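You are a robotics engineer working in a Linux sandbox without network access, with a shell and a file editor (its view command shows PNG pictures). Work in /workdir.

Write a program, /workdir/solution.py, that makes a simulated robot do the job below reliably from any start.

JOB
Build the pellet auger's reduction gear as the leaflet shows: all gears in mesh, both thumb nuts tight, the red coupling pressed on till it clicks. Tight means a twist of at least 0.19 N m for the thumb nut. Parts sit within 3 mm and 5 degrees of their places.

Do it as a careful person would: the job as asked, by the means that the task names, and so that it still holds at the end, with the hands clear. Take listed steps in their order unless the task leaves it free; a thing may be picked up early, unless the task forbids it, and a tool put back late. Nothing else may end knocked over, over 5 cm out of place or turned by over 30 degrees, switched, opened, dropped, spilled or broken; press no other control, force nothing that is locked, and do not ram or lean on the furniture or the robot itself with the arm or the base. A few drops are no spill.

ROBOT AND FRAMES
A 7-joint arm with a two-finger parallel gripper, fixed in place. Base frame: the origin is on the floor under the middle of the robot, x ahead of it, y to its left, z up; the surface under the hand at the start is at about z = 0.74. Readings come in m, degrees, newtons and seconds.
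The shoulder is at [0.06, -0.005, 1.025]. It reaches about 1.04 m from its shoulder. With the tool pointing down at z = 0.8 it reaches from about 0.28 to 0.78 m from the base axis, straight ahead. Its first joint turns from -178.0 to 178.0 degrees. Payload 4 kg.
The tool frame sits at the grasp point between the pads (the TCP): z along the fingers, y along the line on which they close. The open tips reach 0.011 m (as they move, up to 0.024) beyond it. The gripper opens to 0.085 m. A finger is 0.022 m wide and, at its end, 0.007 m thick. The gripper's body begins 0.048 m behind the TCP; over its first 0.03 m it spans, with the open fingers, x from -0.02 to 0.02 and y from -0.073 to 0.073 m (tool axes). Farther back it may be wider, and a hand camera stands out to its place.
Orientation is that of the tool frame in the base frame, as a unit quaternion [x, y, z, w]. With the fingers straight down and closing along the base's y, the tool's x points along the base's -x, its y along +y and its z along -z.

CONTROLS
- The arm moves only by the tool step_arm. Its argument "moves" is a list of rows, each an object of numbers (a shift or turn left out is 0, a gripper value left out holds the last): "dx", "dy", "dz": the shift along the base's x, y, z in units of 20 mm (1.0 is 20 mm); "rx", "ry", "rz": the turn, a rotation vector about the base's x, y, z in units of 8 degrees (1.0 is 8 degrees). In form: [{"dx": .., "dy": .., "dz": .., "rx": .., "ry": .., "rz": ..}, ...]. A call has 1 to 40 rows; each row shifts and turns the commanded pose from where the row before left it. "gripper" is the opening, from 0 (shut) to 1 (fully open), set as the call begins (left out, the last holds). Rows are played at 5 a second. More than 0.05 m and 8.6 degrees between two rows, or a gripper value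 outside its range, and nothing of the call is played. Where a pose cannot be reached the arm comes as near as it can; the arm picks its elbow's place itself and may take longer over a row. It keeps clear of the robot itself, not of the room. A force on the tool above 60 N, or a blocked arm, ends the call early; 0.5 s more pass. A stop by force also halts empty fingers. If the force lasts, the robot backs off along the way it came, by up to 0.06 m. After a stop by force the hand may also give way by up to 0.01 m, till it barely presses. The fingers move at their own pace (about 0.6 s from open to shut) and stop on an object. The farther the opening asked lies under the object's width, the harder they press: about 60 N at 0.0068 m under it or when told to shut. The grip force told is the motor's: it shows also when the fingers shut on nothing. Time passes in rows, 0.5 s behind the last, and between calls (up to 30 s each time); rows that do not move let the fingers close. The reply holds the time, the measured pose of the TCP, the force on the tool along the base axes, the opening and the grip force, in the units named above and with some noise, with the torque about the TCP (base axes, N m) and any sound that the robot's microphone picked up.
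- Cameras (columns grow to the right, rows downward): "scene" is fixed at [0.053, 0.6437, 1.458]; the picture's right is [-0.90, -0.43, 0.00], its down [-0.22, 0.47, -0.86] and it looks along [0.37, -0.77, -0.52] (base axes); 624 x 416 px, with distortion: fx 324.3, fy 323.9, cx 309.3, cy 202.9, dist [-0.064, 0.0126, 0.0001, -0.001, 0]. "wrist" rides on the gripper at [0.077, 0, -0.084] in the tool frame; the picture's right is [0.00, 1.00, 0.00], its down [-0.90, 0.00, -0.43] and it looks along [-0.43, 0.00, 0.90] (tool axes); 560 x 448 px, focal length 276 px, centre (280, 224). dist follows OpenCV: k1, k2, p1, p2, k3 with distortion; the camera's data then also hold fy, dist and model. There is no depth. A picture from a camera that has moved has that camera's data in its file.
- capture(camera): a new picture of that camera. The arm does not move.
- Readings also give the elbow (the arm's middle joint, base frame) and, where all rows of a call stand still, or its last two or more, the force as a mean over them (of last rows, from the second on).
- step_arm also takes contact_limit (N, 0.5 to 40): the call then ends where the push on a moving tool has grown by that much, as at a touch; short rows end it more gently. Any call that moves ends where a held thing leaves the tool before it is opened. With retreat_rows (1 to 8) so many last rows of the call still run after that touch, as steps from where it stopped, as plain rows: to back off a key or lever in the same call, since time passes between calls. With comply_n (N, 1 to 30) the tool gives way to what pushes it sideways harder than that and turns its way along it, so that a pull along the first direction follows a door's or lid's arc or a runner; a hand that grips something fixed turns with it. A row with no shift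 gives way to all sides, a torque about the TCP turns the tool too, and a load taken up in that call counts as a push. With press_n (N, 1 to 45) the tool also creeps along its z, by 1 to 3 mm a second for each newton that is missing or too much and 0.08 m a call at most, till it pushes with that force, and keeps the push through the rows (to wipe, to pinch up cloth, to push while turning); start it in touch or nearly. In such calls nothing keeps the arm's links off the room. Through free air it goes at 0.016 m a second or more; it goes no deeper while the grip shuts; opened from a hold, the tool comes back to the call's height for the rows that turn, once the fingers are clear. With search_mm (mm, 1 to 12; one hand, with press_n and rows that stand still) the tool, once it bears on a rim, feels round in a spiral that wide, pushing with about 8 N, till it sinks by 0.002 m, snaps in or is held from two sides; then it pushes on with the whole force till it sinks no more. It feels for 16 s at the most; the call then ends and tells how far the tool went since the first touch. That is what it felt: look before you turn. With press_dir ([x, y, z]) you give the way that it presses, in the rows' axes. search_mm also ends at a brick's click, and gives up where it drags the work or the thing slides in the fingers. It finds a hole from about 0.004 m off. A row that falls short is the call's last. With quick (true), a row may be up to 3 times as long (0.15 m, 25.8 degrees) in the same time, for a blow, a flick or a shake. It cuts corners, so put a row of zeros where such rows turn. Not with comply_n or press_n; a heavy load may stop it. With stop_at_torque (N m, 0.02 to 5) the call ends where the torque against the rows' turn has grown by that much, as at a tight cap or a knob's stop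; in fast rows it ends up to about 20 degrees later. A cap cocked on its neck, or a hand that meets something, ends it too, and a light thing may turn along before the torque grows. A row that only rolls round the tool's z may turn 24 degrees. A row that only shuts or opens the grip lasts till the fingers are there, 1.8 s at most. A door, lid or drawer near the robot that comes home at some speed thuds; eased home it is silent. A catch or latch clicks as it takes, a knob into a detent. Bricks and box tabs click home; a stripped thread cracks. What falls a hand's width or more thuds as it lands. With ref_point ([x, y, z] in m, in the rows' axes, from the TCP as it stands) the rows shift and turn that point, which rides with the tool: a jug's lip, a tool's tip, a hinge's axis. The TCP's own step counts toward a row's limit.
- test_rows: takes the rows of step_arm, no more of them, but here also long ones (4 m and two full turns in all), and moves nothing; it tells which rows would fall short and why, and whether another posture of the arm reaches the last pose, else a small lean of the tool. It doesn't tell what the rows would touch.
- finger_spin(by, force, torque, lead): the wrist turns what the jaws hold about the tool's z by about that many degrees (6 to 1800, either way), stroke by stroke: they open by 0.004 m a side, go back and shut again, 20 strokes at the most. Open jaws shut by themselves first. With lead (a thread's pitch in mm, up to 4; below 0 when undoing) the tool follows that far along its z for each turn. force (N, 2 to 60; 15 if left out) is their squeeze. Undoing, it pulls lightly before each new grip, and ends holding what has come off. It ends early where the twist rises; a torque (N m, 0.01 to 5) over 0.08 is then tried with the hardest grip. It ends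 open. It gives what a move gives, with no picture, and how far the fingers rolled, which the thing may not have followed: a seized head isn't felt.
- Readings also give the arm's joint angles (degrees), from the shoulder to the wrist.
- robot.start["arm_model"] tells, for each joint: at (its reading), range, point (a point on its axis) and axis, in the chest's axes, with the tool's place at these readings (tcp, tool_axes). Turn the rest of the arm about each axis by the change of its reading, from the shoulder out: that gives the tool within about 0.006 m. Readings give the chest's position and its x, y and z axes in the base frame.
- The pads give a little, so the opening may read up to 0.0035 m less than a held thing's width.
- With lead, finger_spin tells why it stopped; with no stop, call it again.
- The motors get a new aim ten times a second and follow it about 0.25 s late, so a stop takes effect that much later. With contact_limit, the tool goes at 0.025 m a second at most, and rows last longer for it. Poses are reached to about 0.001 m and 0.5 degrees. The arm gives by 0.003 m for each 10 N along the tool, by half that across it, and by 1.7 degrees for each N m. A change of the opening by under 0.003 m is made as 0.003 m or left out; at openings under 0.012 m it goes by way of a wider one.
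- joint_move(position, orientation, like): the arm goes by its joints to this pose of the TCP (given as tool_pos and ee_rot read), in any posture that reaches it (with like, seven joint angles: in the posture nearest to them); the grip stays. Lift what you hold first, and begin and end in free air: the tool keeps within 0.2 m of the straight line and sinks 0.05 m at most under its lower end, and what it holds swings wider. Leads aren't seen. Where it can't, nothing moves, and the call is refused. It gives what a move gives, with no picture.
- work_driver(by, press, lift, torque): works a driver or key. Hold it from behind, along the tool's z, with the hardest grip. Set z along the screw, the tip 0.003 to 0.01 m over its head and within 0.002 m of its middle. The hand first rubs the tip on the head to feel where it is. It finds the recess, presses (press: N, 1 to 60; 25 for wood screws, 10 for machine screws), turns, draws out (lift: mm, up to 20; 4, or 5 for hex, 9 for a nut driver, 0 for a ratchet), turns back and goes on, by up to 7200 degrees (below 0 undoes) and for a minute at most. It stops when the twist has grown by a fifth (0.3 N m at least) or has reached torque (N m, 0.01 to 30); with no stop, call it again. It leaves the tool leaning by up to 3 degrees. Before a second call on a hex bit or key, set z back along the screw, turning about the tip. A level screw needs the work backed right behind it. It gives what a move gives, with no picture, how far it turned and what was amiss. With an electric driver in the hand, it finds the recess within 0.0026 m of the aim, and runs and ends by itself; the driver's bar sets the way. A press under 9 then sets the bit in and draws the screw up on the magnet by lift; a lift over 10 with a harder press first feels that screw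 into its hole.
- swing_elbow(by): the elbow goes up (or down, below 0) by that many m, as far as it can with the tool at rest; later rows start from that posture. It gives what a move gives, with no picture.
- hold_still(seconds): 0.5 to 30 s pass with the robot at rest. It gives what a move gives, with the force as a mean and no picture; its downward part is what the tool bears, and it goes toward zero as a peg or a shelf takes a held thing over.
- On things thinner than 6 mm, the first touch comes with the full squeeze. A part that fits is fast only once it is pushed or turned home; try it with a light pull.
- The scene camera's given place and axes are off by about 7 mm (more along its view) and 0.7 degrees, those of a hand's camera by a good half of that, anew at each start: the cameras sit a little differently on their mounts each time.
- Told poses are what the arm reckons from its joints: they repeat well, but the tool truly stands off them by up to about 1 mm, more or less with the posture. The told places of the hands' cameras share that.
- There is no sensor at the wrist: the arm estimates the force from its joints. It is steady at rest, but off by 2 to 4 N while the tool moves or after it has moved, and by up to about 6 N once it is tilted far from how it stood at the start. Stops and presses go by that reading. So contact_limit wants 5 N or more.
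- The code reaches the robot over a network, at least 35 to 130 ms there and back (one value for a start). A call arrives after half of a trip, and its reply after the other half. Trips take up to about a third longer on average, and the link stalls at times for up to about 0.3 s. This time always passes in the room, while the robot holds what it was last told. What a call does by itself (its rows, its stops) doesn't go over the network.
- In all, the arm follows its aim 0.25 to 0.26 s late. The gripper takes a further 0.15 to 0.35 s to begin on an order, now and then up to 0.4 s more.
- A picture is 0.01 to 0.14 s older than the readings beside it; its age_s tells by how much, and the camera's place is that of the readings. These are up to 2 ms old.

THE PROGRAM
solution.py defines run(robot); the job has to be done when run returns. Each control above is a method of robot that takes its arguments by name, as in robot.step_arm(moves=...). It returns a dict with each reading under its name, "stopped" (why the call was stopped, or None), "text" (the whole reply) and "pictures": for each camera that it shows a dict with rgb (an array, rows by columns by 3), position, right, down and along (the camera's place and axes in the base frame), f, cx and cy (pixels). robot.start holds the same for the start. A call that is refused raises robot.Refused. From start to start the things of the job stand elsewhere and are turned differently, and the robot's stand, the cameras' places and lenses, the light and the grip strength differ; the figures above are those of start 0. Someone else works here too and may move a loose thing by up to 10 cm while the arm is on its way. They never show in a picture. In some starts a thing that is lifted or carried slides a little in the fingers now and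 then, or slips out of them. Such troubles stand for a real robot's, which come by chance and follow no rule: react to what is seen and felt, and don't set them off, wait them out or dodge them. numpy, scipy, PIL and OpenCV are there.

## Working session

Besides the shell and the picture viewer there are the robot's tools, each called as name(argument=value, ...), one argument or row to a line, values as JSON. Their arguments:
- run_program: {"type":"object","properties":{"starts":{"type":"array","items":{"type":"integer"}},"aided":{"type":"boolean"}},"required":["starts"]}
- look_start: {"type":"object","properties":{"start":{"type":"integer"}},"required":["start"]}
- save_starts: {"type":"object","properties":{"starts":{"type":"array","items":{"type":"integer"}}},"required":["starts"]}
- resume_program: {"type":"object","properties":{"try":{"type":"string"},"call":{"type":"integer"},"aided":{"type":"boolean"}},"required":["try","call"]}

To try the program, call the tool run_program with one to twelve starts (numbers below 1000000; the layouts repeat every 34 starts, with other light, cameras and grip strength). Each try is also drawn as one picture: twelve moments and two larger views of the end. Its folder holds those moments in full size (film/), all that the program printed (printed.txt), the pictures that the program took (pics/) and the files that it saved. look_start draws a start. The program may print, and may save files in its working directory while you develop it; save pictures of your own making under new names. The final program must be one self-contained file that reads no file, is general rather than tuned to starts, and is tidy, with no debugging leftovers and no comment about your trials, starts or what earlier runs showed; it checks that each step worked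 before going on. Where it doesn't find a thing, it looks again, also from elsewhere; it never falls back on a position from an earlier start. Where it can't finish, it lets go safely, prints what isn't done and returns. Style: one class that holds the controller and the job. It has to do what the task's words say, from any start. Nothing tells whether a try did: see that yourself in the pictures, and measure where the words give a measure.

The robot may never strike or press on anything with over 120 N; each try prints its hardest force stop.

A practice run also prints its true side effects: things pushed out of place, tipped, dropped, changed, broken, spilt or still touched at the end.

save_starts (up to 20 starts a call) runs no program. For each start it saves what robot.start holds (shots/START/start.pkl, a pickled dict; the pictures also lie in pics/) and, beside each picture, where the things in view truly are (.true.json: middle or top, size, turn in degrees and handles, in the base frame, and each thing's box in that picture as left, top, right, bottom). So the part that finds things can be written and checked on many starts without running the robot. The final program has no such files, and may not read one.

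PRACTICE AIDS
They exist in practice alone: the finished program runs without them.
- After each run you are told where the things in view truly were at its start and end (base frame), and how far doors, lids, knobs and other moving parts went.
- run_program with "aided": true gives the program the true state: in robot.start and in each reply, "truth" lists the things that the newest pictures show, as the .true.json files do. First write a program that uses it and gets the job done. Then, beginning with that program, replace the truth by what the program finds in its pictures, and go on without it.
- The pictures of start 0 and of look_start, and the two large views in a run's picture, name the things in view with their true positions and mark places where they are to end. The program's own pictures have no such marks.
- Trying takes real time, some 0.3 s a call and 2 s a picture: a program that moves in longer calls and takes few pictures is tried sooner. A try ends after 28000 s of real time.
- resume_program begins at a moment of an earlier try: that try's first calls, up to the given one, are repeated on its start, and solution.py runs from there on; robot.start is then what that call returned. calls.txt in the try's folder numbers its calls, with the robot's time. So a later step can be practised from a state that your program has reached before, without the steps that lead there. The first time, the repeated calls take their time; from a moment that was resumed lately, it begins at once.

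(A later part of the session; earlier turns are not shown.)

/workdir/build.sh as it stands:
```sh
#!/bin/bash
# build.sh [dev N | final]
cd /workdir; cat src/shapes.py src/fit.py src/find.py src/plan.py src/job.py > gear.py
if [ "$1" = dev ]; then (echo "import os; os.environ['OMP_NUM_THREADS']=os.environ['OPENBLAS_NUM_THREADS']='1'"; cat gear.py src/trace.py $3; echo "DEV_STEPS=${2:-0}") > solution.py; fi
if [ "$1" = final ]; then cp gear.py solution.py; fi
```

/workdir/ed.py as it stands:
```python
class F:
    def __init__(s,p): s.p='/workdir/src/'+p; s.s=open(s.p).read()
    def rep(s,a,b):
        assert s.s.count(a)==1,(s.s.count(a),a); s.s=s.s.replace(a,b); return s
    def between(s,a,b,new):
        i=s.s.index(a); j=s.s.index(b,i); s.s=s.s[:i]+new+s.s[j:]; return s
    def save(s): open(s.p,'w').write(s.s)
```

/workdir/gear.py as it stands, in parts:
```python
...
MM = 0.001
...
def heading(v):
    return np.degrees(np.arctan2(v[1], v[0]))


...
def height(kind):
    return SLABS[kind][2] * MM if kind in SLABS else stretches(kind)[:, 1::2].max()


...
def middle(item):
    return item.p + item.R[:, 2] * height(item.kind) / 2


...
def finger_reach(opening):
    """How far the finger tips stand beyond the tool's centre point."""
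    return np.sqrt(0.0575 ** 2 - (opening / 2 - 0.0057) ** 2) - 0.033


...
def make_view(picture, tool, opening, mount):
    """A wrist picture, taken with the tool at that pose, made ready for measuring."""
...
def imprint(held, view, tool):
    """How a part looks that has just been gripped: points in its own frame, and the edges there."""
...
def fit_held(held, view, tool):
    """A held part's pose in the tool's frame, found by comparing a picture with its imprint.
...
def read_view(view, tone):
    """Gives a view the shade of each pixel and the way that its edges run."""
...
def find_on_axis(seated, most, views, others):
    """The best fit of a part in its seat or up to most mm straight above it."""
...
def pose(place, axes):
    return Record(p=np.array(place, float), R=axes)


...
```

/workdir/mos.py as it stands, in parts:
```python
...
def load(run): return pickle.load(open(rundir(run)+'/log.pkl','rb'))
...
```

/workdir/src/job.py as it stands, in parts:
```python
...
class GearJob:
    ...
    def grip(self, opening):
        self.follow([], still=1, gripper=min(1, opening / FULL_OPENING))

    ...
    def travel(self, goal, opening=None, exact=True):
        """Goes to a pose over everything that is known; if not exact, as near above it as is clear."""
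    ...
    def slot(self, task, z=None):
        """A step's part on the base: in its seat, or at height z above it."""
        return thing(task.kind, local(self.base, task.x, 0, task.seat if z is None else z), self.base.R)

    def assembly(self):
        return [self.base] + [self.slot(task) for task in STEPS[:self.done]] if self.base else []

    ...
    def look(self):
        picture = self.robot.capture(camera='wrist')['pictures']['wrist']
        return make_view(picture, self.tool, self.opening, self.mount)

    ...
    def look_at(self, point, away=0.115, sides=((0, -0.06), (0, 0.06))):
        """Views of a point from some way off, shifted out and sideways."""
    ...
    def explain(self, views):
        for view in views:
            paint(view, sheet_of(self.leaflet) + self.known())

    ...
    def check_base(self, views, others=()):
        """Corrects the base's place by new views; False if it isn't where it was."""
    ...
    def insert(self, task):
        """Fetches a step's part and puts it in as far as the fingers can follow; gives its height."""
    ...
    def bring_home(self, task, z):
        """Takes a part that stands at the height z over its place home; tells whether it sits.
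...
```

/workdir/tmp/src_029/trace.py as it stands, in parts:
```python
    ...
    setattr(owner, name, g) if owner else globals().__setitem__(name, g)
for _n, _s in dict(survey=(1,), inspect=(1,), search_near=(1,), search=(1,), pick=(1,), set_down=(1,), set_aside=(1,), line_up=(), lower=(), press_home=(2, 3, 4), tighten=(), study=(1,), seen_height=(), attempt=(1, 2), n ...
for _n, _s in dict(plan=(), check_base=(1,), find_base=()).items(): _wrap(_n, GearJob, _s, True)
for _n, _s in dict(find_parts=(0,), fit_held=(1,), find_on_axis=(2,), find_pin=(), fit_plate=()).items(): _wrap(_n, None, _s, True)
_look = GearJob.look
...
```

```bash
cd /workdir && cat > e1.py <<'EOF'
from ed import F
f=F('job.py')
f.between('''    def seen_height(self, task):''','''    def bring_home(self''','''    def fit_in_place(self, task, views):
        """The height over its place at which a step's part best fits some views, and how well."""
        self.check_base(views, [self.slot(task)])
        self.explain(views)
        part = find_on_axis(self.slot(task), task.mouth + 2 - task.seat, views, self.assembly())
        return (part.p - self.base.p)[2] / MM, part.quality

    def seen_height(self, task):
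        """The height at which the camera finds a step's part over its place, or None.

        One view can't tell a pin in its hole from one that stands beside it, nearer to the camera.
        """
        top = self.slot(task).p[2] + height(task.kind) + finger_reach(self.opening)
        self.travel(pose([*self.aim.p[:2], max(self.aim.p[2], top + 0.025)], self.aim.R), exact=False)
        self.grip(max(0.05, self.opening))
        if task.kind != 'pin':
            z, quality = self.fit_in_place(task, [read_view(self.look(), self.tone)])
            if quality > 0.9 and z < task.seat + 1.8:
                return z
        z, quality = self.fit_in_place(task, self.look_at(middle(self.slot(task)), 0.12))
        return z if quality > (0.8 if task.kind == 'pin' else 0.6) else None

''')
f.save()
EOF
python3 e1.py && ./build.sh && cat > tmp/he.py <<'EOF'
"""evaluate fit_held on collected carries: single view claims, and all later views together"""
import sys,os,glob; sys.path.insert(0,'/workdir')
os.environ['OMP_NUM_THREADS']=os.environ['OPENBLAS_NUM_THREADS']='1'
from dv import *
import gear
cv2.setNumThreads(1)
if os.environ.get('ALT'): exec(open(os.environ['ALT']).read())
def one(f):
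    out=[]
    for q in pickle.load(open(f,'rb')):
        if len(q)<2 or q[0]['true'] is None: continue
        if os.environ.get('KIND') and q[0]['held'].kind not in os.environ['KIND'].split(','): continue
        V=[make_view(d['picture'],d['tool'],d['opening'],d['mount']) for d in q]
        h0=Record(**vars(q[0]['held'])); h0.imprint=imprint(h0,V[0])
        for i,(d,v) in enumerate(zip(q,V)):
            if not i or d['true'] is None: continue
            h=fit_held(h0,[v]); h2=h
            if h is not h0:
                same=[w for e,w in list(zip(q,V))[1:] if w is not v and e['true'] is not None and np.linalg.norm(e['true']-d['true'])<.002]
                h2=fit_held(h0,[v]+same[:2])
            out.append((os.path.basename(f)[:-4],d['n'],i,h.kind,heading(-h0.R[[2,0],2]),(d['true']-q[0]['true'])*1e3,(middle(h)-middle(h0))*1e3,h.match,d['tilt'],(middle(h2)-middle(h0))*1e3))
    return out
if __name__=='__main__':
    from multiprocessing import Pool
    np.set_printoptions(precision=1)
    with Pool(2) as p: R=sum(p.map(one,sorted(glob.glob('/workdir/tmp/carry/*.pkl'))),[])
    pickle.dump(R,open('/workdir/tmp/he.pkl','wb'))
    bad=claims=0
    for r in R:
        e=(r[9]-r[5])[[0,2]]; claims+=abs(r[6]).max()>0
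        if abs(r[6]).max()>0 or abs(r[5][0])>2 or abs(r[5][2])>3:
            b=abs(e[0])>1.8 or abs(e[1])>3; bad+=b
            print('BAD' if b else 'ok ',r[0],'v%d'%r[1],r[2],r[3],'a%.0f'%r[4],'true',r[5],'one',r[6][[0,2]],'all',r[9][[0,2]],'m%.2f'%r[7],'tilt',r[8])
    print(len(R),'claims',claims,'bad',bad)
EOF
ls tmp/carry | wc -l; time python3 tmp/he.py
```

```text
36
ok  25_40 v54 2 plate a20 true [ 0.1 -0.1  4.1] one [0.5 2.1] all [0.5 2.1] m0.29 tilt 4
ok  25_40 v55 3 plate a20 true [ 0.2 -0.6  3.9] one [0.5 2.1] all [0.5 2.1] m0.28 tilt 1
ok  26_36 v45 2 pin a-0 true [ 0.4  0.2 -0.7] one [-0. 13.] all [0. 0.] m0.43 tilt 1
ok  26_36 v109 2 wheel a-0 true [0.4 0.5 6.7] one [-0.  8.] all [-0.  8.] m0.19 tilt 0
ok  26_36 v110 3 wheel a-0 true [0.2 0.6 7.3] one [-0.  8.] all [-0.  8.] m0.21 tilt 0
ok  26_46 v37 2 pin a-0 true [-0.9  0.   0.3] one [0. 8.] all [0. 0.] m0.44 tilt 0
ok  26_46 v85 4 double gear a30 true [-0.8  0.2  0.3] one [ 2.2 -1.2] all [0. 0.] m0.18 tilt 6
ok  26_50 v102 2 bearing a-0 true [-1.3  1.8 -0.8] one [0.1 8.5] all [0. 0.] m0.17 tilt 1
BAD 26_50 v161 2 long spacer a20 true [ 0.4 -2.  -0.2] one [-2.3  0.9] all [-1.9  0.7] m0.54 tilt 1
BAD 26_50 v162 3 long spacer a20 true [ 0.7 -2.1 -1. ] one [-1.9  0.7] all [-2.3  0.9] m0.54 tilt 1
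ok  26_54 v49 3 pin a-0 true [ 0.  -0.4  0.2] one [0. 8.] all [0. 0.] m0.41 tilt 0
ok  26_54 v72 2 bearing a-0 true [ 0.5 -0.5  0.1] one [-0.   2.5] all [0. 0.] m0.19 tilt 1
ok  26_54 v80 3 short spacer a-10 true [0.  0.6 0.7] one [-0.4  2.5] all [0. 0.] m0.19 tilt 0
ok  26_54 v95 2 double gear a-0 true [0.1 0.2 0.9] one [0.  2.5] all [0. 0.] m0.28 tilt 0
ok  26_54 v104 3 short spacer a-0 true [-0.4 -0.1 -0.1] one [ 0. 12.] all [0. 0.] m0.32 tilt 2
ok  26_55 v45 2 pin a-0 true [-0.5 -0.3  0.4] one [-0. 12.] all [0. 0.] m0.49 tilt 1
BAD 26_55 v150 2 bearing a-0 true [ 0.8 -0.1  0.5] one [0.  2.5] all [0. 6.] m0.19 tilt 0
BAD 26_55 v151 3 bearing a-0 true [ 0.2  0.  -0.1] one [-2.  0.] all [0. 6.] m0.26 tilt 0
ok  26_58 v67 2 short spacer a-0 true [ 0.  -0.4  0.3] one [ 0.  10.5] all [0. 0.] m0.27 tilt 0
ok  26_58 v68 3 short spacer a-0 true [ 0.2 -0.5  0.7] one [-0.1 12. ] all [0. 0.] m0.41 tilt 0
ok  26_62 v153 2 bearing a-30 true [ 0.1 -1.5 -0.2] one [-1.3  2.2] all [0. 0.] m0.80 tilt 1
ok  26_67 v44 1 pin a-0 true [0.  0.2 0.7] one [0.  4.5] all [0. 0.] m0.46 tilt 0
BAD 26_67 v184 2 short spacer a20 true [-1.5  0.8 -2.3] one [ 4.4 12.2] all [ 4.4 12.2] m0.31 tilt 17
BAD 26_67 v185 3 short spacer a20 true [-2.3 -0.1 -2.1] one [ 4.3 11.7] all [ 4.5 12.2] m0.34 tilt 17
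ok  26_67 v201 2 short spacer a60 true [-0.8 -0.7 -1. ] one [12.6  7.2] all [0. 0.] m0.37 tilt 169
ok  26_67 v202 3 short spacer a60 true [-1.2 -0.6 -0.7] one [ 4.  -6.9] all [0. 0.] m0.40 tilt 168
ok  26_67 v225 2 long spacer a-0 true [-0.2 -0.3 -1.4] one [-2.  0.] all [-2.  0.] m0.75 tilt 1
ok  26_67 v226 3 long spacer a-0 true [-0.6 -0.5 -1.6] one [-2. -0.] all [-2. -0.] m0.75 tilt 1
ok  26_67 v257 2 bearing a-10 true [0.8 0.4 1.1] one [-0.4  2.5] all [0. 0.] m0.28 tilt 0
ok  26_67 v284 2 nut a-0 true [-0.9  0.8  2.8] one [0.  2.5] all [0.  2.5] m0.43 tilt 1
ok  26_67 v285 3 nut a-0 true [-0.5  1.3  2.7] one [-0.   2.5] all [-0.   2.5] m0.36 tilt 0
ok  26_71 v221 2 bearing a-50 true [ 0.6 -0.6  0.8] one [-1.6 -1.1] all [0. 0.] m0.31 tilt 14
ok  26_73 v37 2 pin a-0 true [-0.4  1.3  1.2] one [ 0. 13.] all [0. 0.] m0.31 tilt 1
ok  26_76 v36 1 pin a-0 true [-0.4 -0.  18.6] one [-0.1 18. ] all [-0.1 18. ] m0.72 tilt 0
ok  26_76 v37 2 pin a-0 true [-0.3  0.1 18.4] one [-0.  17.5] all [-0. 18.] m0.75 tilt 0
ok  26_76 v38 3 pin a-0 true [-0.   0.1 18.7] one [ 0.1 18. ] all [ 0.1 17.5] m0.71 tilt 0
ok  26_76 v68 3 short spacer a-0 true [ 0.2 -0.2  0.8] one [0.  2.5] all [0. 0.] m0.23 tilt 0
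ok  29_101 v46 3 pin a-0 true [-0.1 -0.5 -0. ] one [ 0. 12.] all [0. 0.] m0.34 tilt 0
ok  29_101 v77 2 short spacer a40 true [ 1.   0.7 -0.1] one [-4.6  3.9] all [0. 0.] m0.57 tilt 1
ok  29_101 v78 3 short spacer a40 true [1.1 0.1 0.8] one [-5.   4.2] all [0. 0.] m0.67 tilt 0
ok  29_105 v66 6 bearing a-0 true [ 0.  -0.5 -0.5] one [ 0.  -2.5] all [0. 0.] m0.54 tilt 0
ok  29_105 v86 1 short spacer a90 true [ 0.   0.1 -0.2] one [0.  0.3] all [0. 0.] m0.58 tilt 90
ok  29_105 v117 2 double gear a-10 true [ 0.3  0.  -0.1] one [-0.4  2.5] all [0. 0.] m0.47 tilt 0
ok  29_105 v118 3 double gear a-10 true [1.  0.  0.5] one [-0.4  2.5] all [0. 0.] m0.55 tilt 1
ok  29_105 v133 2 double gear a-0 true [-0.3 -0.8  0.4] one [-2.  0.] all [0. 0.] m0.43 tilt 0
ok  29_105 v134 3 double gear a-0 true [ 0.1 -0.1  0.9] one [-2.  0.] all [0. 0.] m0.36 tilt 0
BAD 29_105 v166 2 plate a20 true [-0.1  0.2  0.4] one [-1.9  0.7] all [-1.9  0.7] m0.53 tilt 0
ok  29_105 v167 3 plate a20 true [-0.2 -0.5 -0. ] one [-1.9  0.7] all [-1.9  0.7] m0.50 tilt 0
ok  29_41 v94 3 double gear a-0 true [ 0.3 -0.1  0. ] one [-0.   2.5] all [0. 0.] m0.30 tilt 0
ok  29_41 v110 3 double gear a-0 true [-0.  -0.1  0.1] one [-2.  0.] all [0. 0.] m0.33 tilt 1
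ok  29_68 v54 3 bearing a-0 true [-0.1  0.  -0.4] one [-0.   4.5] all [0. 0.] m0.31 tilt 0
ok  29_70 v135 2 pinion a-60 true [-0.2 -0.9  0.4] one [ 2.2 -1.3] all [0. 0.] m0.55 tilt 1
ok  29_78 v47 2 pin a-0 true [-0.1  0.2 -0.6] one [ 0. 14.] all [0. 0.] m0.41 tilt 1
ok  29_78 v48 3 pin a-0 true [-0.2  0.5 -0.4] one [0.  4.5] all [0. 0.] m0.30 tilt 0
ok  29_78 v56 3 bearing a-0 true [0.5 0.3 0.3] one [ 0.  10.5] all [0. 0.] m0.27 tilt 0
ok  29_78 v71 4 short spacer a-0 true [ 0.1 -0.5 -1.3] one [-0.  10.5] all [0. 0.] m0.27 tilt 12
ok  29_78 v72 5 short spacer a-0 true [ 0.6  0.1 -1.6] one [-0. 10.] all [0. 0.] m0.27 tilt 12
ok  29_78 v91 2 double gear a-10 true [-0.7 -0.4  0.9] one [-0.4  2.5] all [0. 0.] m0.43 tilt 1
ok  29_78 v92 3 double gear a-10 true [-0.3  0.4  1. ] one [-0.4  2.5] all [0. 0.] m0.44 tilt 1
ok  29_78 v135 3 long spacer a-20 true [-0.2 -0.3 -0.2] one [ 0.8 -2.4] all [0. 0.] m0.66 tilt 1
ok  29_79 v38 3 pin a-0 true [-0.2 -0.8  0.3] one [-0.  4.] all [0. 0.] m0.50 tilt 1
ok  29_79 v140 2 double gear a-0 true [-4.6 -0.   0.2] one [-5.5 -0. ] all [-5. -0.] m0.35 tilt 1
ok  29_79 v141 3 double gear a-0 true [-4.7  0.1  0.3] one [-5. -0.] all [-5. -0.] m0.39 tilt 2
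ok  29_79 v142 4 double gear a-0 true [-4.9  0.3  0.1] one [-4.5 -0. ] all [-5. -0.] m0.36 tilt 1
ok  29_79 v143 5 double gear a-0 true [-5.1  0.5 -0.1] one [-5.  0.] all [-5.  0.] m0.40 tilt 1
ok  29_79 v144 6 double gear a-0 true [-4.2  0.3  0.2] one [-5.  0.] all [-5.  0.] m0.41 tilt 1
ok  29_79 v145 7 double gear a-0 true [-4.4  0.8 -0.1] one [-4.5 -0. ] all [-5. -0.] m0.42 tilt 1
ok  29_79 v146 8 double gear a-0 true [-4.6  0.2 -0.1] one [-5.  0.] all [-5.  0.] m0.48 tilt 1
BAD 29_82 v74 1 wheel a-20 true [1.1 0.4 0.1] one [-0.8  2.4] all [-0.8  2.4] m0.86 tilt 0
BAD 29_82 v75 2 wheel a-20 true [1.5 0.7 0. ] one [-0.9  2.4] all [-0.9  2.4] m0.72 tilt 0
ok  29_82 v154 1 bearing a-30 true [ 0.1  0.  -0.5] one [-1.2  2.2] all [0. 0.] m0.72 tilt 0
ok  29_84 v122 2 long spacer a-50 true [0.3 0.  0.1] one [3.2 3.8] all [0. 0.] m0.17 tilt 180
ok  29_89 v45 2 pin a-0 true [-0.2 -0.2 -0.3] one [-0. 11.] all [0. 0.] m0.32 tilt 1
ok  29_89 v153 3 bearing a-0 true [1.2 0.7 0.4] one [0.  2.5] all [0. 0.] m0.11 tilt 1
ok  29_89 v209 2 coupling a-140 true [ 0.5 -0.7  0.8] one [ 2.7 -2.3] all [0. 0.] m0.56 tilt 90
ok  29_89 v216 1 coupling a40 true [-0.3  0.5 -0.3] one [-1.9  1.6] all [-1.9  1.6] m0.80 tilt 90
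ok  29_92 v45 2 pin a-0 true [-0.3  0.3 -0.5] one [0. 7.] all [0. 0.] m0.25 tilt 1
ok  29_92 v46 3 pin a-0 true [ 0.  -0.6 -0.1] one [0.  2.5] all [0. 0.] m0.22 tilt 1
ok  29_92 v136 2 plate a20 true [-0.6 -0.6  1.8] one [1.  2.8] all [0.9 2.3] m0.24 tilt 4
1312 claims 79 bad 9
real	0m46.970s
user	1m22.024s
sys	0m3.093s
```

```bash
cd /workdir && sed -i "s/fit_held=(1,)/fit_held=(1,)/; s/unwind=(), uncover=()/unwind=(), uncover=(), check_hold=()/" src/trace.py && ./build.sh dev 0 && python3 -c "import ast;ast.parse(open('solution.py').read())" && python3 -m pyflakes gear.py 2>&1 | head; free -m; df -h /workdir | tail -1; du -sh runs
```

```text
python3.13: No module named pyflakes
               total        used        free      shared  buff/cache   available
Mem:            3984         376        2417          13        1444        3608
Swap:              0           0           0
/dev/vda        252G   16G   66G  20% /
13G	runs
```

run_program(
  starts=[117,119,120,121,124,125,127,128,129,131,132,133],
  aided=true,
)

```text
start 117: the program ran to its end; ended at 1375 s after 717 calls; force stops 1, the hardest at 60 N; side effects: none; picture: runs/030_start117/film.png
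truly, at the start (base frame, m): gear base middle [0.49, -0.115, 0.779], turned -84.0 degrees; sealed bearing middle [0.377, 0.225, 0.756], turned 59.0 degrees; sealed bearing middle [0.623, -0.106, 0.744], turned 163.0 degrees; axle pin middle [0.47, 0.087, 0.78], turned -90.0 degrees; double gear middle [0.612, 0.005, 0.753], turned -91.0 degrees; short spacer middle [0.413, 0.177, 0.758], turned -169.0 degrees; long spacer middle [0.497, 0.3, 0.76], turned 179.0 degrees; sealed bearing middle [0.649, -0.16, 0.744], turned -34.0 degrees; sealed bearing middle [0.296, -0.136, 0.744], turned -109.0 degrees; axle pin middle [0.47, -0.347, 0.78], turned -90.0 degrees; double gear middle [0.633, -0.41, 0.753], turned -101.0 degrees; short spacer middle [0.285, -0.244, 0.746], turned 16.0 degrees; long spacer middle [0.531, -0.387, 0.772], turned -118.0 degrees; brass gear wheel middle [0.294, 0.238, 0.778], turned -168.0 degrees; motor pinion middle [0.504, -0.574, 0.775], turned -66.0 degrees; bearing plate middle [0.364, -0.118, 0.745], turned -88.0 degrees
truly, at the end (base frame, m): gear base middle [0.491, -0.115, 0.779], turned -84.0 degrees; sealed bearing middle [0.497, -0.172, 0.806], turned -40.0 degrees; axle pin middle [0.489, -0.096, 0.774], turned -107.0 degrees; double gear middle [0.488, -0.096, 0.769], turned -149.0 degrees; long spacer middle [0.502, -0.224, 0.776], turned 125.0 degrees; sealed bearing middle [0.497, -0.172, 0.755], turned -16.0 degrees; sealed bearing middle [0.485, -0.058, 0.806], turned -87.0 degrees; axle pin middle [0.493, -0.134, 0.774], turned -59.0 degrees; double gear middle [0.493, -0.134, 0.782], turned -117.0 degrees; brass gear wheel middle [0.485, -0.058, 0.789], turned 140.0 degrees; motor pinion middle [0.497, -0.172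, 0.786], turned -33.0 degrees; bearing plate middle [0.491, -0.115, 0.802], turned -84.0 degrees; thumb nut middle [0.502, -0.224, 0.815], turned 147.0 degrees; thumb nut middle [0.48, -0.005, 0.815], turned -18.0 degrees; drive coupling middle [0.485, -0.058, 0.825], turned 146.0 degrees; leaflet middle [0.808, -0.108, 0.873], turned -96.0 degrees
Step 5: the short spacer is no longer where it was.
The reduction gear is built.
sim 1375 real 5128 cpu 42 MB 437

start 119: the program ran to its end; ended at 1442 s after 778 calls; force stops 0; side effects: none; picture: runs/030_start119/film.png
truly, at the start (base frame, m): gear base middle [0.503, 0.343, 0.779], turned -78.0 degrees; sealed bearing middle [0.139, 0.438, 0.751], turned 81.0 degrees; sealed bearing middle [0.25, 0.459, 0.756], turned 1.0 degrees; axle pin middle [0.301, 0.469, 0.78], turned -52.0 degrees; double gear middle [0.217, 0.693, 0.753], turned -154.0 degrees; short spacer middle [0.334, 0.277, 0.746], turned 163.0 degrees; long spacer middle [0.289, 0.22, 0.771], turned -52.0 degrees; sealed bearing middle [0.819, 0.145, 0.744], turned 179.0 degrees; sealed bearing middle [0.629, -0.093, 0.756], turned 150.0 degrees; axle pin middle [0.636, 0.092, 0.78], turned -47.0 degrees; double gear middle [0.718, 0.05, 0.765], turned -47.0 degrees; short spacer middle [0.592, 0.16, 0.746], turned -45.0 degrees; long spacer middle [0.668, 0.275, 0.76], turned -78.0 degrees; brass gear wheel middle [0.255, 0.567, 0.79], turned -64.0 degrees; motor pinion middle [0.776, -0.058, 0.775], turned -162.0 degrees; bearing plate middle [0.345, 0.155, 0.745], turned -52.0 degrees
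truly, at the end (base frame, m): gear base middle [0.503, 0.343, 0.779], turned -78.0 degrees; sealed bearing middle [0.491, 0.399, 0.806], turned 121.0 degrees; axle pin middle [0.499, 0.362, 0.774], turned -71.0 degrees; double gear middle [0.506, 0.324, 0.782], turned 179.0 degrees; long spacer middle [0.48, 0.451, 0.776], turned -41.0 degrees; sealed bearing middle [0.515, 0.287, 0.806], turned -168.0 degrees; axle pin middle [0.507, 0.324, 0.774], turned -9.0 degrees; double gear middle [0.499, 0.362, 0.769], turned 29.0 degrees; brass gear wheel middle [0.491, 0.399, 0.789], turned -95.0 degrees; motor pinion middle [0.515, 0.287, 0.786], turned -114.0 degrees; bearing plate middle [0.503, 0.343, 0.802], turned 102.0 degrees; thumb nut middle [0.526, 0.235, 0.815], turned 145.0 degrees; thumb nut middle [0.479, 0.451, 0.815], turned 66.0 degrees; drive coupling middle [0.491, 0.399, 0.825], turned -167.0 degrees; parts board middle [0.253, 0.53, 0.754], turned -52.0 degrees; leaflet middle [0.658, 0.568, 0.873], turned -46.0 degrees
The reduction gear is built.
sim 1442 real 5360 cpu 53 MB 446

start 120: the program ran to its end; ended at 1535 s after 834 calls; force stops 0; side effects: none; picture: runs/030_start120/film.png
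truly, at the start (base frame, m): gear base middle [0.595, -0.08, 0.779], turned -90.0 degrees; sealed bearing middle [0.698, -0.072, 0.744], turned 69.0 degrees; sealed bearing middle [0.498, 0.005, 0.744], turned 79.0 degrees; axle pin middle [0.57, 0.137, 0.78], turned -90.0 degrees; double gear middle [0.384, 0.256, 0.753], turned 57.0 degrees; short spacer middle [0.47, 0.25, 0.758], turned 106.0 degrees; long spacer middle [0.67, 0.076, 0.76], turned 32.0 degrees; sealed bearing middle [0.752, -0.276, 0.75], turned 52.0 degrees; sealed bearing middle [0.42, -0.3, 0.744], turned 46.0 degrees; axle pin middle [0.604, -0.305, 0.78], turned -88.0 degrees; double gear middle [0.785, -0.408, 0.753], turned 29.0 degrees; short spacer middle [0.567, -0.346, 0.758], turned -120.0 degrees; long spacer middle [0.536, -0.426, 0.772], turned 7.0 degrees; brass gear wheel middle [0.693, 0.179, 0.79], turned 149.0 degrees; motor pinion middle [0.505, -0.077, 0.775], turned -45.0 degrees; bearing plate middle [0.418, -0.078, 0.745], turned 91.0 degrees
truly, at the end (base frame, m): gear base middle [0.594, -0.081, 0.779], turned -91.0 degrees; sealed bearing middle [0.594, -0.138, 0.755], turned 30.0 degrees; axle pin middle [0.594, -0.061, 0.774], turned -113.0 degrees; double gear middle [0.594, -0.1, 0.782], turned -29.0 degrees; long spacer middle [0.595, 0.03, 0.776], turned 75.0 degrees; sealed bearing middle [0.595, -0.023, 0.806], turned 59.0 degrees; sealed bearing middle [0.594, -0.138, 0.806], turned 75.0 degrees; axle pin middle [0.594, -0.1, 0.774], turned -68.0 degrees; double gear middle [0.594, -0.061, 0.769], turned 114.0 degrees; long spacer middle [0.593, -0.191, 0.776], turned 30.0 degrees; brass gear wheel middle [0.595, -0.023, 0.789], turned 145.0 degrees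; motor pinion middle [0.594, -0.138, 0.786], turned -47.0 degrees; bearing plate middle [0.594, -0.081, 0.802], turned -91.0 degrees; thumb nut middle [0.592, -0.191, 0.815], turned -153.0 degrees; thumb nut middle [0.595, 0.029, 0.815], turned 87.0 degrees; drive coupling middle [0.595, -0.023, 0.825], turned -91.0 degrees
Step 13: the plate is no longer where it was.
The reduction gear is built.
sim 1535 real 5627 cpu 52 MB 446

start 121: the program ran to its end; ended at 1553 s after 807 calls; force stops 0; side effects: none; picture: runs/030_start121/film.png
truly, at the start (base frame, m): gear base middle [0.371, 0.466, 0.779], turned -47.0 degrees; sealed bearing middle [0.474, 0.539, 0.744], turned 160.0 degrees; sealed bearing middle [0.056, 0.808, 0.744], turned -2.0 degrees; axle pin middle [0.2, 0.606, 0.78], turned -45.0 degrees; double gear middle [0.03, 0.596, 0.765], turned -163.0 degrees; short spacer middle [0.051, 0.721, 0.758], turned 133.0 degrees; long spacer middle [0.396, 0.582, 0.76], turned 65.0 degrees; sealed bearing middle [0.437, 0.126, 0.744], turned 19.0 degrees; sealed bearing middle [0.635, 0.136, 0.756], turned -14.0 degrees; axle pin middle [0.535, 0.298, 0.78], turned -37.0 degrees; double gear middle [0.412, 0.25, 0.753], turned -91.0 degrees; short spacer middle [0.482, 0.043, 0.746], turned -72.0 degrees; long spacer middle [0.52, 0.141, 0.772], turned 137.0 degrees; brass gear wheel middle [0.128, 0.764, 0.79], turned 0.0 degrees; motor pinion middle [0.256, 0.431, 0.775], turned -54.0 degrees; bearing plate middle [0.219, 0.373, 0.745], turned -47.0 degrees
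truly, at the end (base frame, m): gear base middle [0.371, 0.466, 0.779], turned -47.0 degrees; sealed bearing middle [0.411, 0.424, 0.806], turned -112.0 degrees; axle pin middle [0.359, 0.48, 0.774], turned -74.0 degrees; double gear middle [0.384, 0.451, 0.782], turned -152.0 degrees; sealed bearing middle [0.332, 0.508, 0.806], turned 43.0 degrees; axle pin middle [0.384, 0.452, 0.774], turned -11.0 degrees; double gear middle [0.359, 0.48, 0.769], turned -21.0 degrees; brass gear wheel middle [0.333, 0.508, 0.789], turned -30.0 degrees; motor pinion middle [0.411, 0.424, 0.786], turned -83.0 degrees; bearing plate middle [0.371, 0.466, 0.802], turned -47.0 degrees; thumb nut middle [0.297, 0.546, 0.815], turned -131.0 degrees; thumb nut middle [0.446, 0.385, 0.815], turned -57.0 degrees; drive coupling middle [0.333, 0.508, 0.825], turned 121.0 degrees; parts board middle [0.145, 0.661, 0.754], turned -45.0 degrees
The reduction gear is built.
sim 1553 real 5774 cpu 57 MB 447

start 124: the program ran to its end; ended at 1537 s after 811 calls; force stops 1, the hardest at 60 N; side effects: none; picture: runs/030_start124/film.png
truly, at the start (base frame, m): gear base middle [0.487, 0.183, 0.779], turned 82.0 degrees; sealed bearing middle [0.473, 0.676, 0.744], turned 104.0 degrees; sealed bearing middle [0.653, 0.118, 0.744], turned -109.0 degrees; axle pin middle [0.47, 0.387, 0.78], turned -90.0 degrees; double gear middle [0.282, 0.393, 0.753], turned 19.0 degrees; short spacer middle [0.434, 0.379, 0.758], turned -25.0 degrees; long spacer middle [0.348, 0.438, 0.772], turned 179.0 degrees; sealed bearing middle [0.682, 0.029, 0.744], turned -47.0 degrees; sealed bearing middle [0.762, -0.052, 0.744], turned -37.0 degrees; axle pin middle [0.47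, -0.047, 0.78], turned -90.0 degrees; double gear middle [0.542, -0.22, 0.765], turned 54.0 degrees; short spacer middle [0.284, -0.018, 0.746], turned -1.0 degrees; long spacer middle [0.385, -0.197, 0.772], turned -172.0 degrees; brass gear wheel middle [0.577, 0.642, 0.778], turned -32.0 degrees; motor pinion middle [0.313, 0.069, 0.785], turned 110.0 degrees; bearing plate middle [0.333, 0.176, 0.745], turned 76.0 degrees
truly, at the end (base frame, m): gear base middle [0.487, 0.183, 0.779], turned 82.0 degrees; sealed bearing middle [0.495, 0.241, 0.806], turned 71.0 degrees; axle pin middle [0.484, 0.164, 0.774], turned -110.0 degrees; double gear middle [0.484, 0.164, 0.769], turned 28.0 degrees; long spacer middle [0.472, 0.074, 0.776], turned 77.0 degrees; sealed bearing middle [0.479, 0.127, 0.806], turned 64.0 degrees; axle pin middle [0.489, 0.202, 0.774], turned -58.0 degrees; double gear middle [0.489, 0.202, 0.782], turned 114.0 degrees; brass gear wheel middle [0.48, 0.126, 0.789], turned -134.0 degrees; motor pinion middle [0.495, 0.241, 0.786], turned 130.0 degrees; bearing plate middle [0.487, 0.184, 0.802], turned 82.0 degrees; thumb nut middle [0.501, 0.292, 0.815], turned -123.0 degrees; thumb nut middle [0.472, 0.074, 0.815], turned 63.0 degrees; drive coupling middle [0.48, 0.126, 0.825], turned -169.0 degrees; parts board middle [0.47, -0.125, 0.754], turned -90.0 degrees; leaflet middle [0.824, 0.203, 0.873], turned -91.0 degrees
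Step 4: the bearing slipped from the fingers.
Step 15: the bearing slipped from the fingers.
The reduction gear is built.
sim 1537 real 5130 cpu 60 MB 446

start 125: the program ran to its end; ended at 1525 s after 798 calls; force stops 0; side effects: none; picture: runs/030_start125/film.png
truly, at the start (base frame, m): gear base middle [0.564, -0.006, 0.779], turned 86.0 degrees; sealed bearing middle [0.682, 0.09, 0.744], turned 74.0 degrees; sealed bearing middle [0.424, 0.207, 0.751], turned -119.0 degrees; axle pin middle [0.463, 0.253, 0.78], turned -87.0 degrees; double gear middle [0.294, 0.247, 0.753], turned 47.0 degrees; short spacer middle [0.556, 0.399, 0.758], turned -116.0 degrees; long spacer middle [0.589, 0.165, 0.76], turned 82.0 degrees; sealed bearing middle [0.327, 0.013, 0.744], turned 128.0 degrees; sealed bearing middle [0.468, -0.093, 0.744], turned -87.0 degrees; double gear middle [0.447, -0.27, 0.765], turned 2.0 degrees; long spacer middle [0.649, -0.201, 0.76], turned -180.0 degrees; brass gear wheel middle [0.296, 0.364, 0.778], turned 100.0 degrees; motor pinion middle [0.509, -0.394, 0.787], turned -11.0 degrees; bearing plate middle [0.428, -0.012, 0.745], turned 76.0 degrees; thumb nut middle [0.372, 0.342, 0.76], turned -147.0 degrees; thumb nut middle [0.288, -0.345, 0.76], turned 92.0 degrees
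truly, at the end (base frame, m): gear base middle [0.564, -0.006, 0.779], turned 86.0 degrees; sealed bearing middle [0.569, 0.051, 0.806], turned -5.0 degrees; axle pin middle [0.565, 0.013, 0.774], turned -124.0 degrees; double gear middle [0.566, 0.013, 0.782], turned 43.0 degrees; axle pin middle [0.563, -0.025, 0.774], turned -80.0 degrees; double gear middle [0.563, -0.025, 0.769], turned -44.0 degrees; long spacer middle [0.572, 0.103, 0.776], turned -151.0 degrees; brass gear wheel middle [0.56, -0.063, 0.789], turned 59.0 degrees; motor pinion middle [0.569, 0.051, 0.786], turned 58.0 degrees; bearing plate middle [0.564, -0.006, 0.802], turned 86.0 degrees; thumb nut middle [0.556, -0.116, 0.815], turned 129.0 degrees; thumb nut middle [0.572, 0.104, 0.815], turned 152.0 degrees; drive coupling middle [0.56, -0.063, 0.825], turned -180.0 degrees; leaflet middle [0.824, 0.012, 0.873], turned -92.0 degrees; parts board middle [0.419, -0.298, 0.754], turned -87.0 degrees
Step 3: the bearing is no longer where it was.
The reduction gear is built.
sim 1525 real 5280 cpu 48 MB 446

start 127: the program ran to its end; ended at 1478 s after 782 calls; force stops 0; side effects: none; picture: runs/030_start127/film.png
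truly, at the start (base frame, m): gear base middle [0.337, 0.43, 0.779], turned -45.0 degrees; sealed bearing middle [0.188, 0.434, 0.744], turned 139.0 degrees; sealed bearing middle [0.436, 0.51, 0.744], turned 47.0 degrees; axle pin middle [0.097, 0.565, 0.78], turned -49.0 degrees; double gear middle [0.07, 0.504, 0.765], turned -73.0 degrees; short spacer middle [0.302, 0.689, 0.746], turned -84.0 degrees; long spacer middle [0.243, 0.379, 0.76], turned 132.0 degrees; sealed bearing middle [0.451, 0.03, 0.744], turned 175.0 degrees; sealed bearing middle [0.394, 0.183, 0.756], turned -59.0 degrees; axle pin middle [0.464, 0.278, 0.78], turned -45.0 degrees; double gear middle [0.574, 0.016, 0.753], turned 32.0 degrees; short spacer middle [0.347, 0.228, 0.747], turned 41.0 degrees; long spacer middle [0.609, 0.07, 0.76], turned -53.0 degrees; brass gear wheel middle [-0.022, 0.612, 0.79], turned -40.0 degrees; motor pinion middle [0.627, 0.26, 0.787], turned -105.0 degrees; bearing plate middle [0.21, 0.321, 0.745], turned 139.0 degrees
truly, at the end (base frame, m): gear base middle [0.337, 0.429, 0.779], turned -45.0 degrees; axle pin middle [0.35, 0.416, 0.774], turned -71.0 degrees; double gear middle [0.323, 0.443, 0.769], turned -58.0 degrees; sealed bearing middle [0.378, 0.389, 0.806], turned -141.0 degrees; axle pin middle [0.323, 0.443, 0.774], turned -24.0 degrees; double gear middle [0.35, 0.416, 0.782], turned 112.0 degrees; brass gear wheel middle [0.297, 0.471, 0.789], turned -68.0 degrees; motor pinion middle [0.377, 0.388, 0.786], turned -71.0 degrees; bearing plate middle [0.337, 0.43, 0.802], turned 135.0 degrees; thumb nut middle [0.26, 0.508, 0.815], turned -65.0 degrees; thumb nut middle [0.414, 0.351, 0.815], turned 78.0 degrees; drive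 coupling middle [0.297, 0.471, 0.825], turned 157.0 degrees; leaflet middle [0.575, 0.582, 0.873], turned -42.0 degrees; parts board middle [0.519, 0.223, 0.754], turned -45.0 degrees; parts board middle [0.046, 0.624, 0.754], turned -49.0 degrees
Step 4: the bearing is no longer where it was.
The reduction gear is built.
sim 1478 real 4962 cpu 52 MB 447

start 128: the program ran to its end; ended at 1440 s after 764 calls; force stops 0; side effects: none; picture: runs/030_start128/film.png
truly, at the start (base frame, m): gear base middle [0.423, 0.345, 0.779], turned -48.0 degrees; sealed bearing middle [0.253, 0.647, 0.756], turned 165.0 degrees; sealed bearing middle [0.286, 0.195, 0.754], turned -57.0 degrees; axle pin middle [0.239, 0.553, 0.78], turned -40.0 degrees; double gear middle [0.251, 0.363, 0.753], turned -116.0 degrees; short spacer middle [0.429, 0.476, 0.746], turned 79.0 degrees; long spacer middle [0.062, 0.419, 0.76], turned -34.0 degrees; sealed bearing middle [0.303, 0.306, 0.744], turned 174.0 degrees; sealed bearing middle [0.55, -0.041, 0.744], turned -35.0 degrees; axle pin middle [0.604, 0.2, 0.78], turned -45.0 degrees; double gear middle [0.58, 0.064, 0.765], turned 160.0 degrees; short spacer middle [0.557, 0.34, 0.746], turned -11.0 degrees; long spacer middle [0.624, 0.234, 0.772], turned -70.0 degrees; brass gear wheel middle [0.522, 0.437, 0.778], turned 64.0 degrees; motor pinion middle [0.352, 0.204, 0.775], turned 137.0 degrees; bearing plate middle [0.264, 0.212, 0.745], turned -53.0 degrees
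truly, at the end (base frame, m): gear base middle [0.422, 0.344, 0.779], turned -49.0 degrees; axle pin middle [0.435, 0.33, 0.774], turned -64.0 degrees; double gear middle [0.41, 0.358, 0.769], turned -64.0 degrees; sealed bearing middle [0.46, 0.301, 0.806], turned 6.0 degrees; axle pin middle [0.41, 0.358, 0.774], turned -17.0 degrees; double gear middle [0.435, 0.33, 0.782], turned 153.0 degrees; brass gear wheel middle [0.385, 0.388, 0.789], turned 75.0 degrees; motor pinion middle [0.46, 0.301, 0.786], turned 147.0 degrees; bearing plate middle [0.423, 0.344, 0.802], turned -49.0 degrees; thumb nut middle [0.495, 0.261, 0.815], turned -172.0 degrees; thumb nut middle [0.35, 0.427, 0.815], turned 51.0 degrees; drive coupling middle [0.385, 0.388, 0.825], turned -97.0 degrees; parts board middle [0.179, 0.603, 0.754], turned -40.0 degrees; leaflet middle [0.65, 0.57, 0.873], turned -40.0 degrees
Step 14: the bearing is no longer where it was.
The reduction gear is built.
sim 1440 real 5278 cpu 53 MB 447

start 129: the program ran to its end; ended at 1369 s after 713 calls; force stops 0; side effects: none; picture: runs/030_start129/film.png
truly, at the start (base frame, m): gear base middle [0.438, 0.318, 0.779], turned -40.0 degrees; sealed bearing middle [0.056, 0.55, 0.744], turned -173.0 degrees; sealed bearing middle [0.49, 0.389, 0.744], turned -120.0 degrees; axle pin middle [0.264, 0.429, 0.78], turned -47.0 degrees; double gear middle [0.157, 0.557, 0.765], turned 61.0 degrees; short spacer middle [0.073, 0.38, 0.746], turned -54.0 degrees; long spacer middle [0.474, 0.526, 0.76], turned 165.0 degrees; sealed bearing middle [0.776, 0.009, 0.744], turned -117.0 degrees; sealed bearing middle [0.487, -0.026, 0.744], turned 55.0 degrees; axle pin middle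 [0.578, 0.158, 0.78], turned -45.0 degrees; double gear middle [0.692, -0.072, 0.753], turned 95.0 degrees; short spacer middle [0.81, 0.212, 0.746], turned 12.0 degrees; long spacer middle [0.584, 0.396, 0.76], turned 175.0 degrees; brass gear wheel middle [0.374, 0.566, 0.777], turned 117.0 degrees; motor pinion middle [0.401, 0.194, 0.785], turned 40.0 degrees; bearing plate middle [0.326, 0.214, 0.745], turned 154.0 degrees
truly, at the end (base frame, m): gear base middle [0.438, 0.318, 0.779], turned -40.0 degrees; axle pin middle [0.424, 0.331, 0.774], turned -58.0 degrees; double gear middle [0.424, 0.33, 0.769], turned -22.0 degrees; sealed bearing middle [0.482, 0.281, 0.806], turned -78.0 degrees; axle pin middle [0.453, 0.306, 0.774], turned -25.0 degrees; double gear middle [0.452, 0.306, 0.782], turned 109.0 degrees; long spacer middle [0.354, 0.39, 0.776], turned -135.0 degrees; brass gear wheel middle [0.395, 0.356, 0.789], turned 84.0 degrees; motor pinion middle [0.482, 0.281, 0.786], turned 54.0 degrees; bearing plate middle [0.438, 0.319, 0.802], turned 140.0 degrees; thumb nut middle [0.522, 0.247, 0.815], turned 32.0 degrees; thumb nut middle [0.354, 0.39, 0.815], turned 165.0 degrees; drive coupling middle [0.395, 0.356, 0.825], turned 92.0 degrees; parts board middle [0.211, 0.486, 0.754], turned -47.0 degrees; leaflet middle [0.652, 0.559, 0.873], turned -41.0 degrees; parts board middle [0.633, 0.103, 0.754], turned -45.0 degrees
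Step 8: the short spacer is no longer where it was.
The reduction gear is built.
sim 1369 real 4989 cpu 56 MB 442

start 131: the program ran to its end; ended at 1708 s after 937 calls; force stops 0; side effects: none; picture: runs/030_start131/film.png
truly, at the start (base frame, m): gear base middle [0.484, -0.137, 0.779], turned 102.0 degrees; sealed bearing middle [0.613, -0.088, 0.744], turned -179.0 degrees; sealed bearing middle [0.385, 0.101, 0.756], turned -82.0 degrees; axle pin middle [0.519, 0.118, 0.78], turned -80.0 degrees; double gear middle [0.564, 0.152, 0.765], turned -89.0 degrees; short spacer middle [0.261, 0.021, 0.746], turned -96.0 degrees; long spacer middle [0.302, 0.047, 0.76], turned 94.0 degrees; sealed bearing middle [0.335, -0.488, 0.75], turned -127.0 degrees; sealed bearing middle [0.291, -0.328, 0.744], turned 47.0 degrees; axle pin middle [0.483, -0.345, 0.78], turned -89.0 degrees; double gear middle [0.617, -0.195, 0.753], turned 42.0 degrees; long spacer middle [0.657, -0.443, 0.749], turned -97.0 degrees; brass gear wheel middle [0.666, 0.279, 0.778], turned -17.0 degrees; motor pinion middle [0.354, -0.3, 0.775], turned 96.0 degrees; bearing plate middle [0.31, -0.148, 0.745], turned 94.0 degrees; thumb nut middle [0.511, 0.331, 0.748], turned 130.0 degrees
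truly, at the end (base frame, m): gear base middle [0.484, -0.137, 0.779], turned 102.0 degrees; double gear middle [0.48, -0.119, 0.782], turned -125.0 degrees; sealed bearing middle [0.473, -0.081, 0.806], turned -139.0 degrees; sealed bearing middle [0.495, -0.194, 0.806], turned 87.0 degrees; axle pin middle [0.487, -0.156, 0.774], turned -63.0 degrees; double gear middle [0.488, -0.156, 0.769], turned -7.0 degrees; long spacer middle [0.462, -0.03, 0.776], turned -17.0 degrees; brass gear wheel middle [0.496, -0.194, 0.789], turned -69.0 degrees; motor pinion middle [0.472, -0.081, 0.786], turned 132.0 degrees; bearing plate middle [0.484, -0.137, 0.802], turned 102.0 degrees; thumb nut middle [0.461, -0.029, 0.815], turned 0.0 degrees; thumb nut middle [0.506, -0.245, 0.815], turned 30.0 degrees; drive coupling middle [0.495, -0.194, 0.825], turned 110.0 degrees; parts board middle [0.484, -0.423, 0.754], turned -89.0 degrees; leaflet middle [0.795, -0.212, 0.873], turned -85.0 degrees
Step 3: the bearing slipped from the fingers.
Step 3: the bearing slipped from the fingers.
Step 15: the bearing slipped from the fingers.
The reduction gear is built.
sim 1708 real 5247 cpu 90 MB 447

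start 132: the program ran to its end; ended at 1394 s after 1041 calls; force stops 0; side effects: none; picture: runs/030_start132/film.png
truly, at the start (base frame, m): gear base middle [0.472, 0.504, 0.779], turned -40.0 degrees; sealed bearing middle [0.075, 0.478, 0.744], turned 35.0 degrees; sealed bearing middle [0.268, 0.41, 0.754], turned 153.0 degrees; axle pin middle [0.235, 0.571, 0.78], turned -45.0 degrees; double gear middle [0.125, 0.731, 0.765], turned -172.0 degrees; short spacer middle [0.135, 0.391, 0.746], turned 47.0 degrees; long spacer middle [0.349, 0.719, 0.76], turned -82.0 degrees; sealed bearing middle [0.578, -0.01, 0.744], turned -43.0 degrees; sealed bearing middle [0.62, 0.124, 0.756], turned -23.0 degrees; axle pin middle [0.567, 0.309, 0.78], turned -51.0 degrees; double gear middle [0.523, 0.239, 0.765], turned -97.0 degrees; short spacer middle [0.394, 0.279, 0.746], turned 91.0 degrees; long spacer middle [0.543, 0.375, 0.749], turned -113.0 degrees; brass gear wheel middle [0.223, 0.839, 0.778], turned 141.0 degrees; motor pinion middle [0.29, 0.234, 0.775], turned 163.0 degrees; bearing plate middle [0.305, 0.422, 0.745], turned -174.0 degrees
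truly, at the end (base frame, m): gear base middle [0.472, 0.504, 0.779], turned -40.0 degrees; double gear middle [0.487, 0.491, 0.782], turned 112.0 degrees; short spacer middle [0.457, 0.516, 0.789], turned 48.0 degrees; long spacer middle [0.349, 0.719, 0.76], turned -82.0 degrees; sealed bearing middle [0.578, -0.01, 0.744], turned -43.0 degrees; sealed bearing middle [0.62, 0.124, 0.756], turned -23.0 degrees; double gear middle [0.457, 0.515, 0.769], turned -127.0 degrees; long spacer middle [0.543, 0.375, 0.749], turned -113.0 degrees; brass gear wheel middle [0.428, 0.541, 0.789], turned -155.0 degrees; motor pinion middle [0.29, 0.234, 0.775], turned 163.0 degrees; bearing plate middle [0.169, 0.56, 0.757], turned -45.0 degrees; thumb nut middle [0.058, 0.682, 0.752], turned -13.0 degrees; thumb nut middle [0.765, 0.229, 0.76], turned 152.0 degrees; drive coupling middle [0.149, 0.436, 0.752], turned -137.0 degrees; parts board middle [0.617, 0.248, 0.754], turned -51.0 degrees
Step 6: the wheel is no longer where it was.
Step 10: the long spacer cannot be gripped in a way that fits.
Step 10: the long spacer cannot be gripped in a way that fits.
Step 10: the long spacer cannot be gripped in a way that fits.
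Step 10: the long spacer cannot be gripped in a way that fits.
Step 10: the long spacer cannot be gripped in a way that fits.
Step 10: the long spacer cannot be gripped in a way that fits.
Step 10: the long spacer cannot be gripped in a way that fits.
Step 10: the long spacer cannot be gripped in a way that fits.
Step 10: the long spacer cannot be gripped in a way that fits.
Step 10: the long spacer cannot be gripped in a way that fits.
Not fitted: long spacer, long spacer, pinion, plate, bearing, bearing, nut, nut, coupling.
sim 1394 real 2119 cpu 165 MB 445

start 133: the program ran to its end; ended at 204 s after 106 calls; force stops 0; side effects: none; picture: runs/030_start133/film.png
truly, at the start (base frame, m): gear base middle [0.461, -0.002, 0.779], turned -92.0 degrees; sealed bearing middle [0.31, 0.198, 0.744], turned -5.0 degrees; sealed bearing middle [0.356, -0.063, 0.744], turned 15.0 degrees; axle pin middle [0.47, 0.187, 0.78], turned -90.0 degrees; double gear middle [0.43, 0.252, 0.765], turned -94.0 degrees; short spacer middle [0.355, 0.165, 0.758], turned 96.0 degrees; long spacer middle [0.592, 0.061, 0.76], turned 91.0 degrees; sealed bearing middle [0.475, -0.359, 0.756], turned 82.0 degrees; sealed bearing middle [0.351, -0.379, 0.756], turned 166.0 degrees; axle pin middle [0.451, -0.256, 0.78], turned -90.0 degrees; double gear middle [0.519, -0.245, 0.765], turned -111.0 degrees; short spacer middle [0.276, -0.293, 0.746], turned -36.0 degrees; long spacer middle [0.573, -0.033, 0.76], turned 2.0 degrees; brass gear wheel middle [0.333, 0.363, 0.79], turned 51.0 degrees; motor pinion middle [0.451, -0.458, 0.775], turned 115.0 degrees; bearing plate middle [0.313, -0.025, 0.745], turned 99.0 degrees
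truly, at the end (base frame, m): gear base middle [0.461, -0.002, 0.779], turned -92.0 degrees; sealed bearing middle [0.31, 0.198, 0.744], turned -5.0 degrees; sealed bearing middle [0.356, -0.063, 0.744], turned 15.0 degrees; axle pin middle [0.47, 0.187, 0.78], turned -90.0 degrees; double gear middle [0.43, 0.252, 0.765], turned -94.0 degrees; short spacer middle [0.355, 0.165, 0.758], turned 96.0 degrees; long spacer middle [0.592, 0.061, 0.76], turned 91.0 degrees; sealed bearing middle [0.475, -0.359, 0.756], turned 82.0 degrees; sealed bearing middle [0.351, -0.379, 0.756], turned 166.0 degrees; axle pin middle [0.451, -0.256, 0.78], turned -90.0 degrees; double gear middle [0.519, -0.245, 0.765], turned -111.0 degrees; short spacer middle [0.276, -0.293, 0.746], turned -36.0 degrees; long spacer middle [0.573, -0.033, 0.76], turned 2.0 degrees; brass gear wheel middle [0.333, 0.363, 0.79], turned 51.0 degrees; motor pinion middle [0.451, -0.458, 0.775], turned 115.0 degrees; bearing plate middle [0.313, -0.025, 0.745], turned 99.0 degrees
Step 1: the base is not in sight.
Step 1: the base is not in sight.
Step 1: the base is not in sight.
Step 1: the base is not in sight.
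Step 1: the base is not in sight.
Step 1: the base is not in sight.
Step 1: the base is not in sight.
Step 1: the base is not in sight.
Step 1: the base is not in sight.
Step 1: the base is not in sight.
Not fitted: pin, pin, bearing, bearing, short spacer, wheel, double gear, short spacer, double gear, long spacer, long spacer, pinion, plate, bearing, bearing, nut, nut, coupling.
sim 204 real 759 cpu 6 MB 153
```

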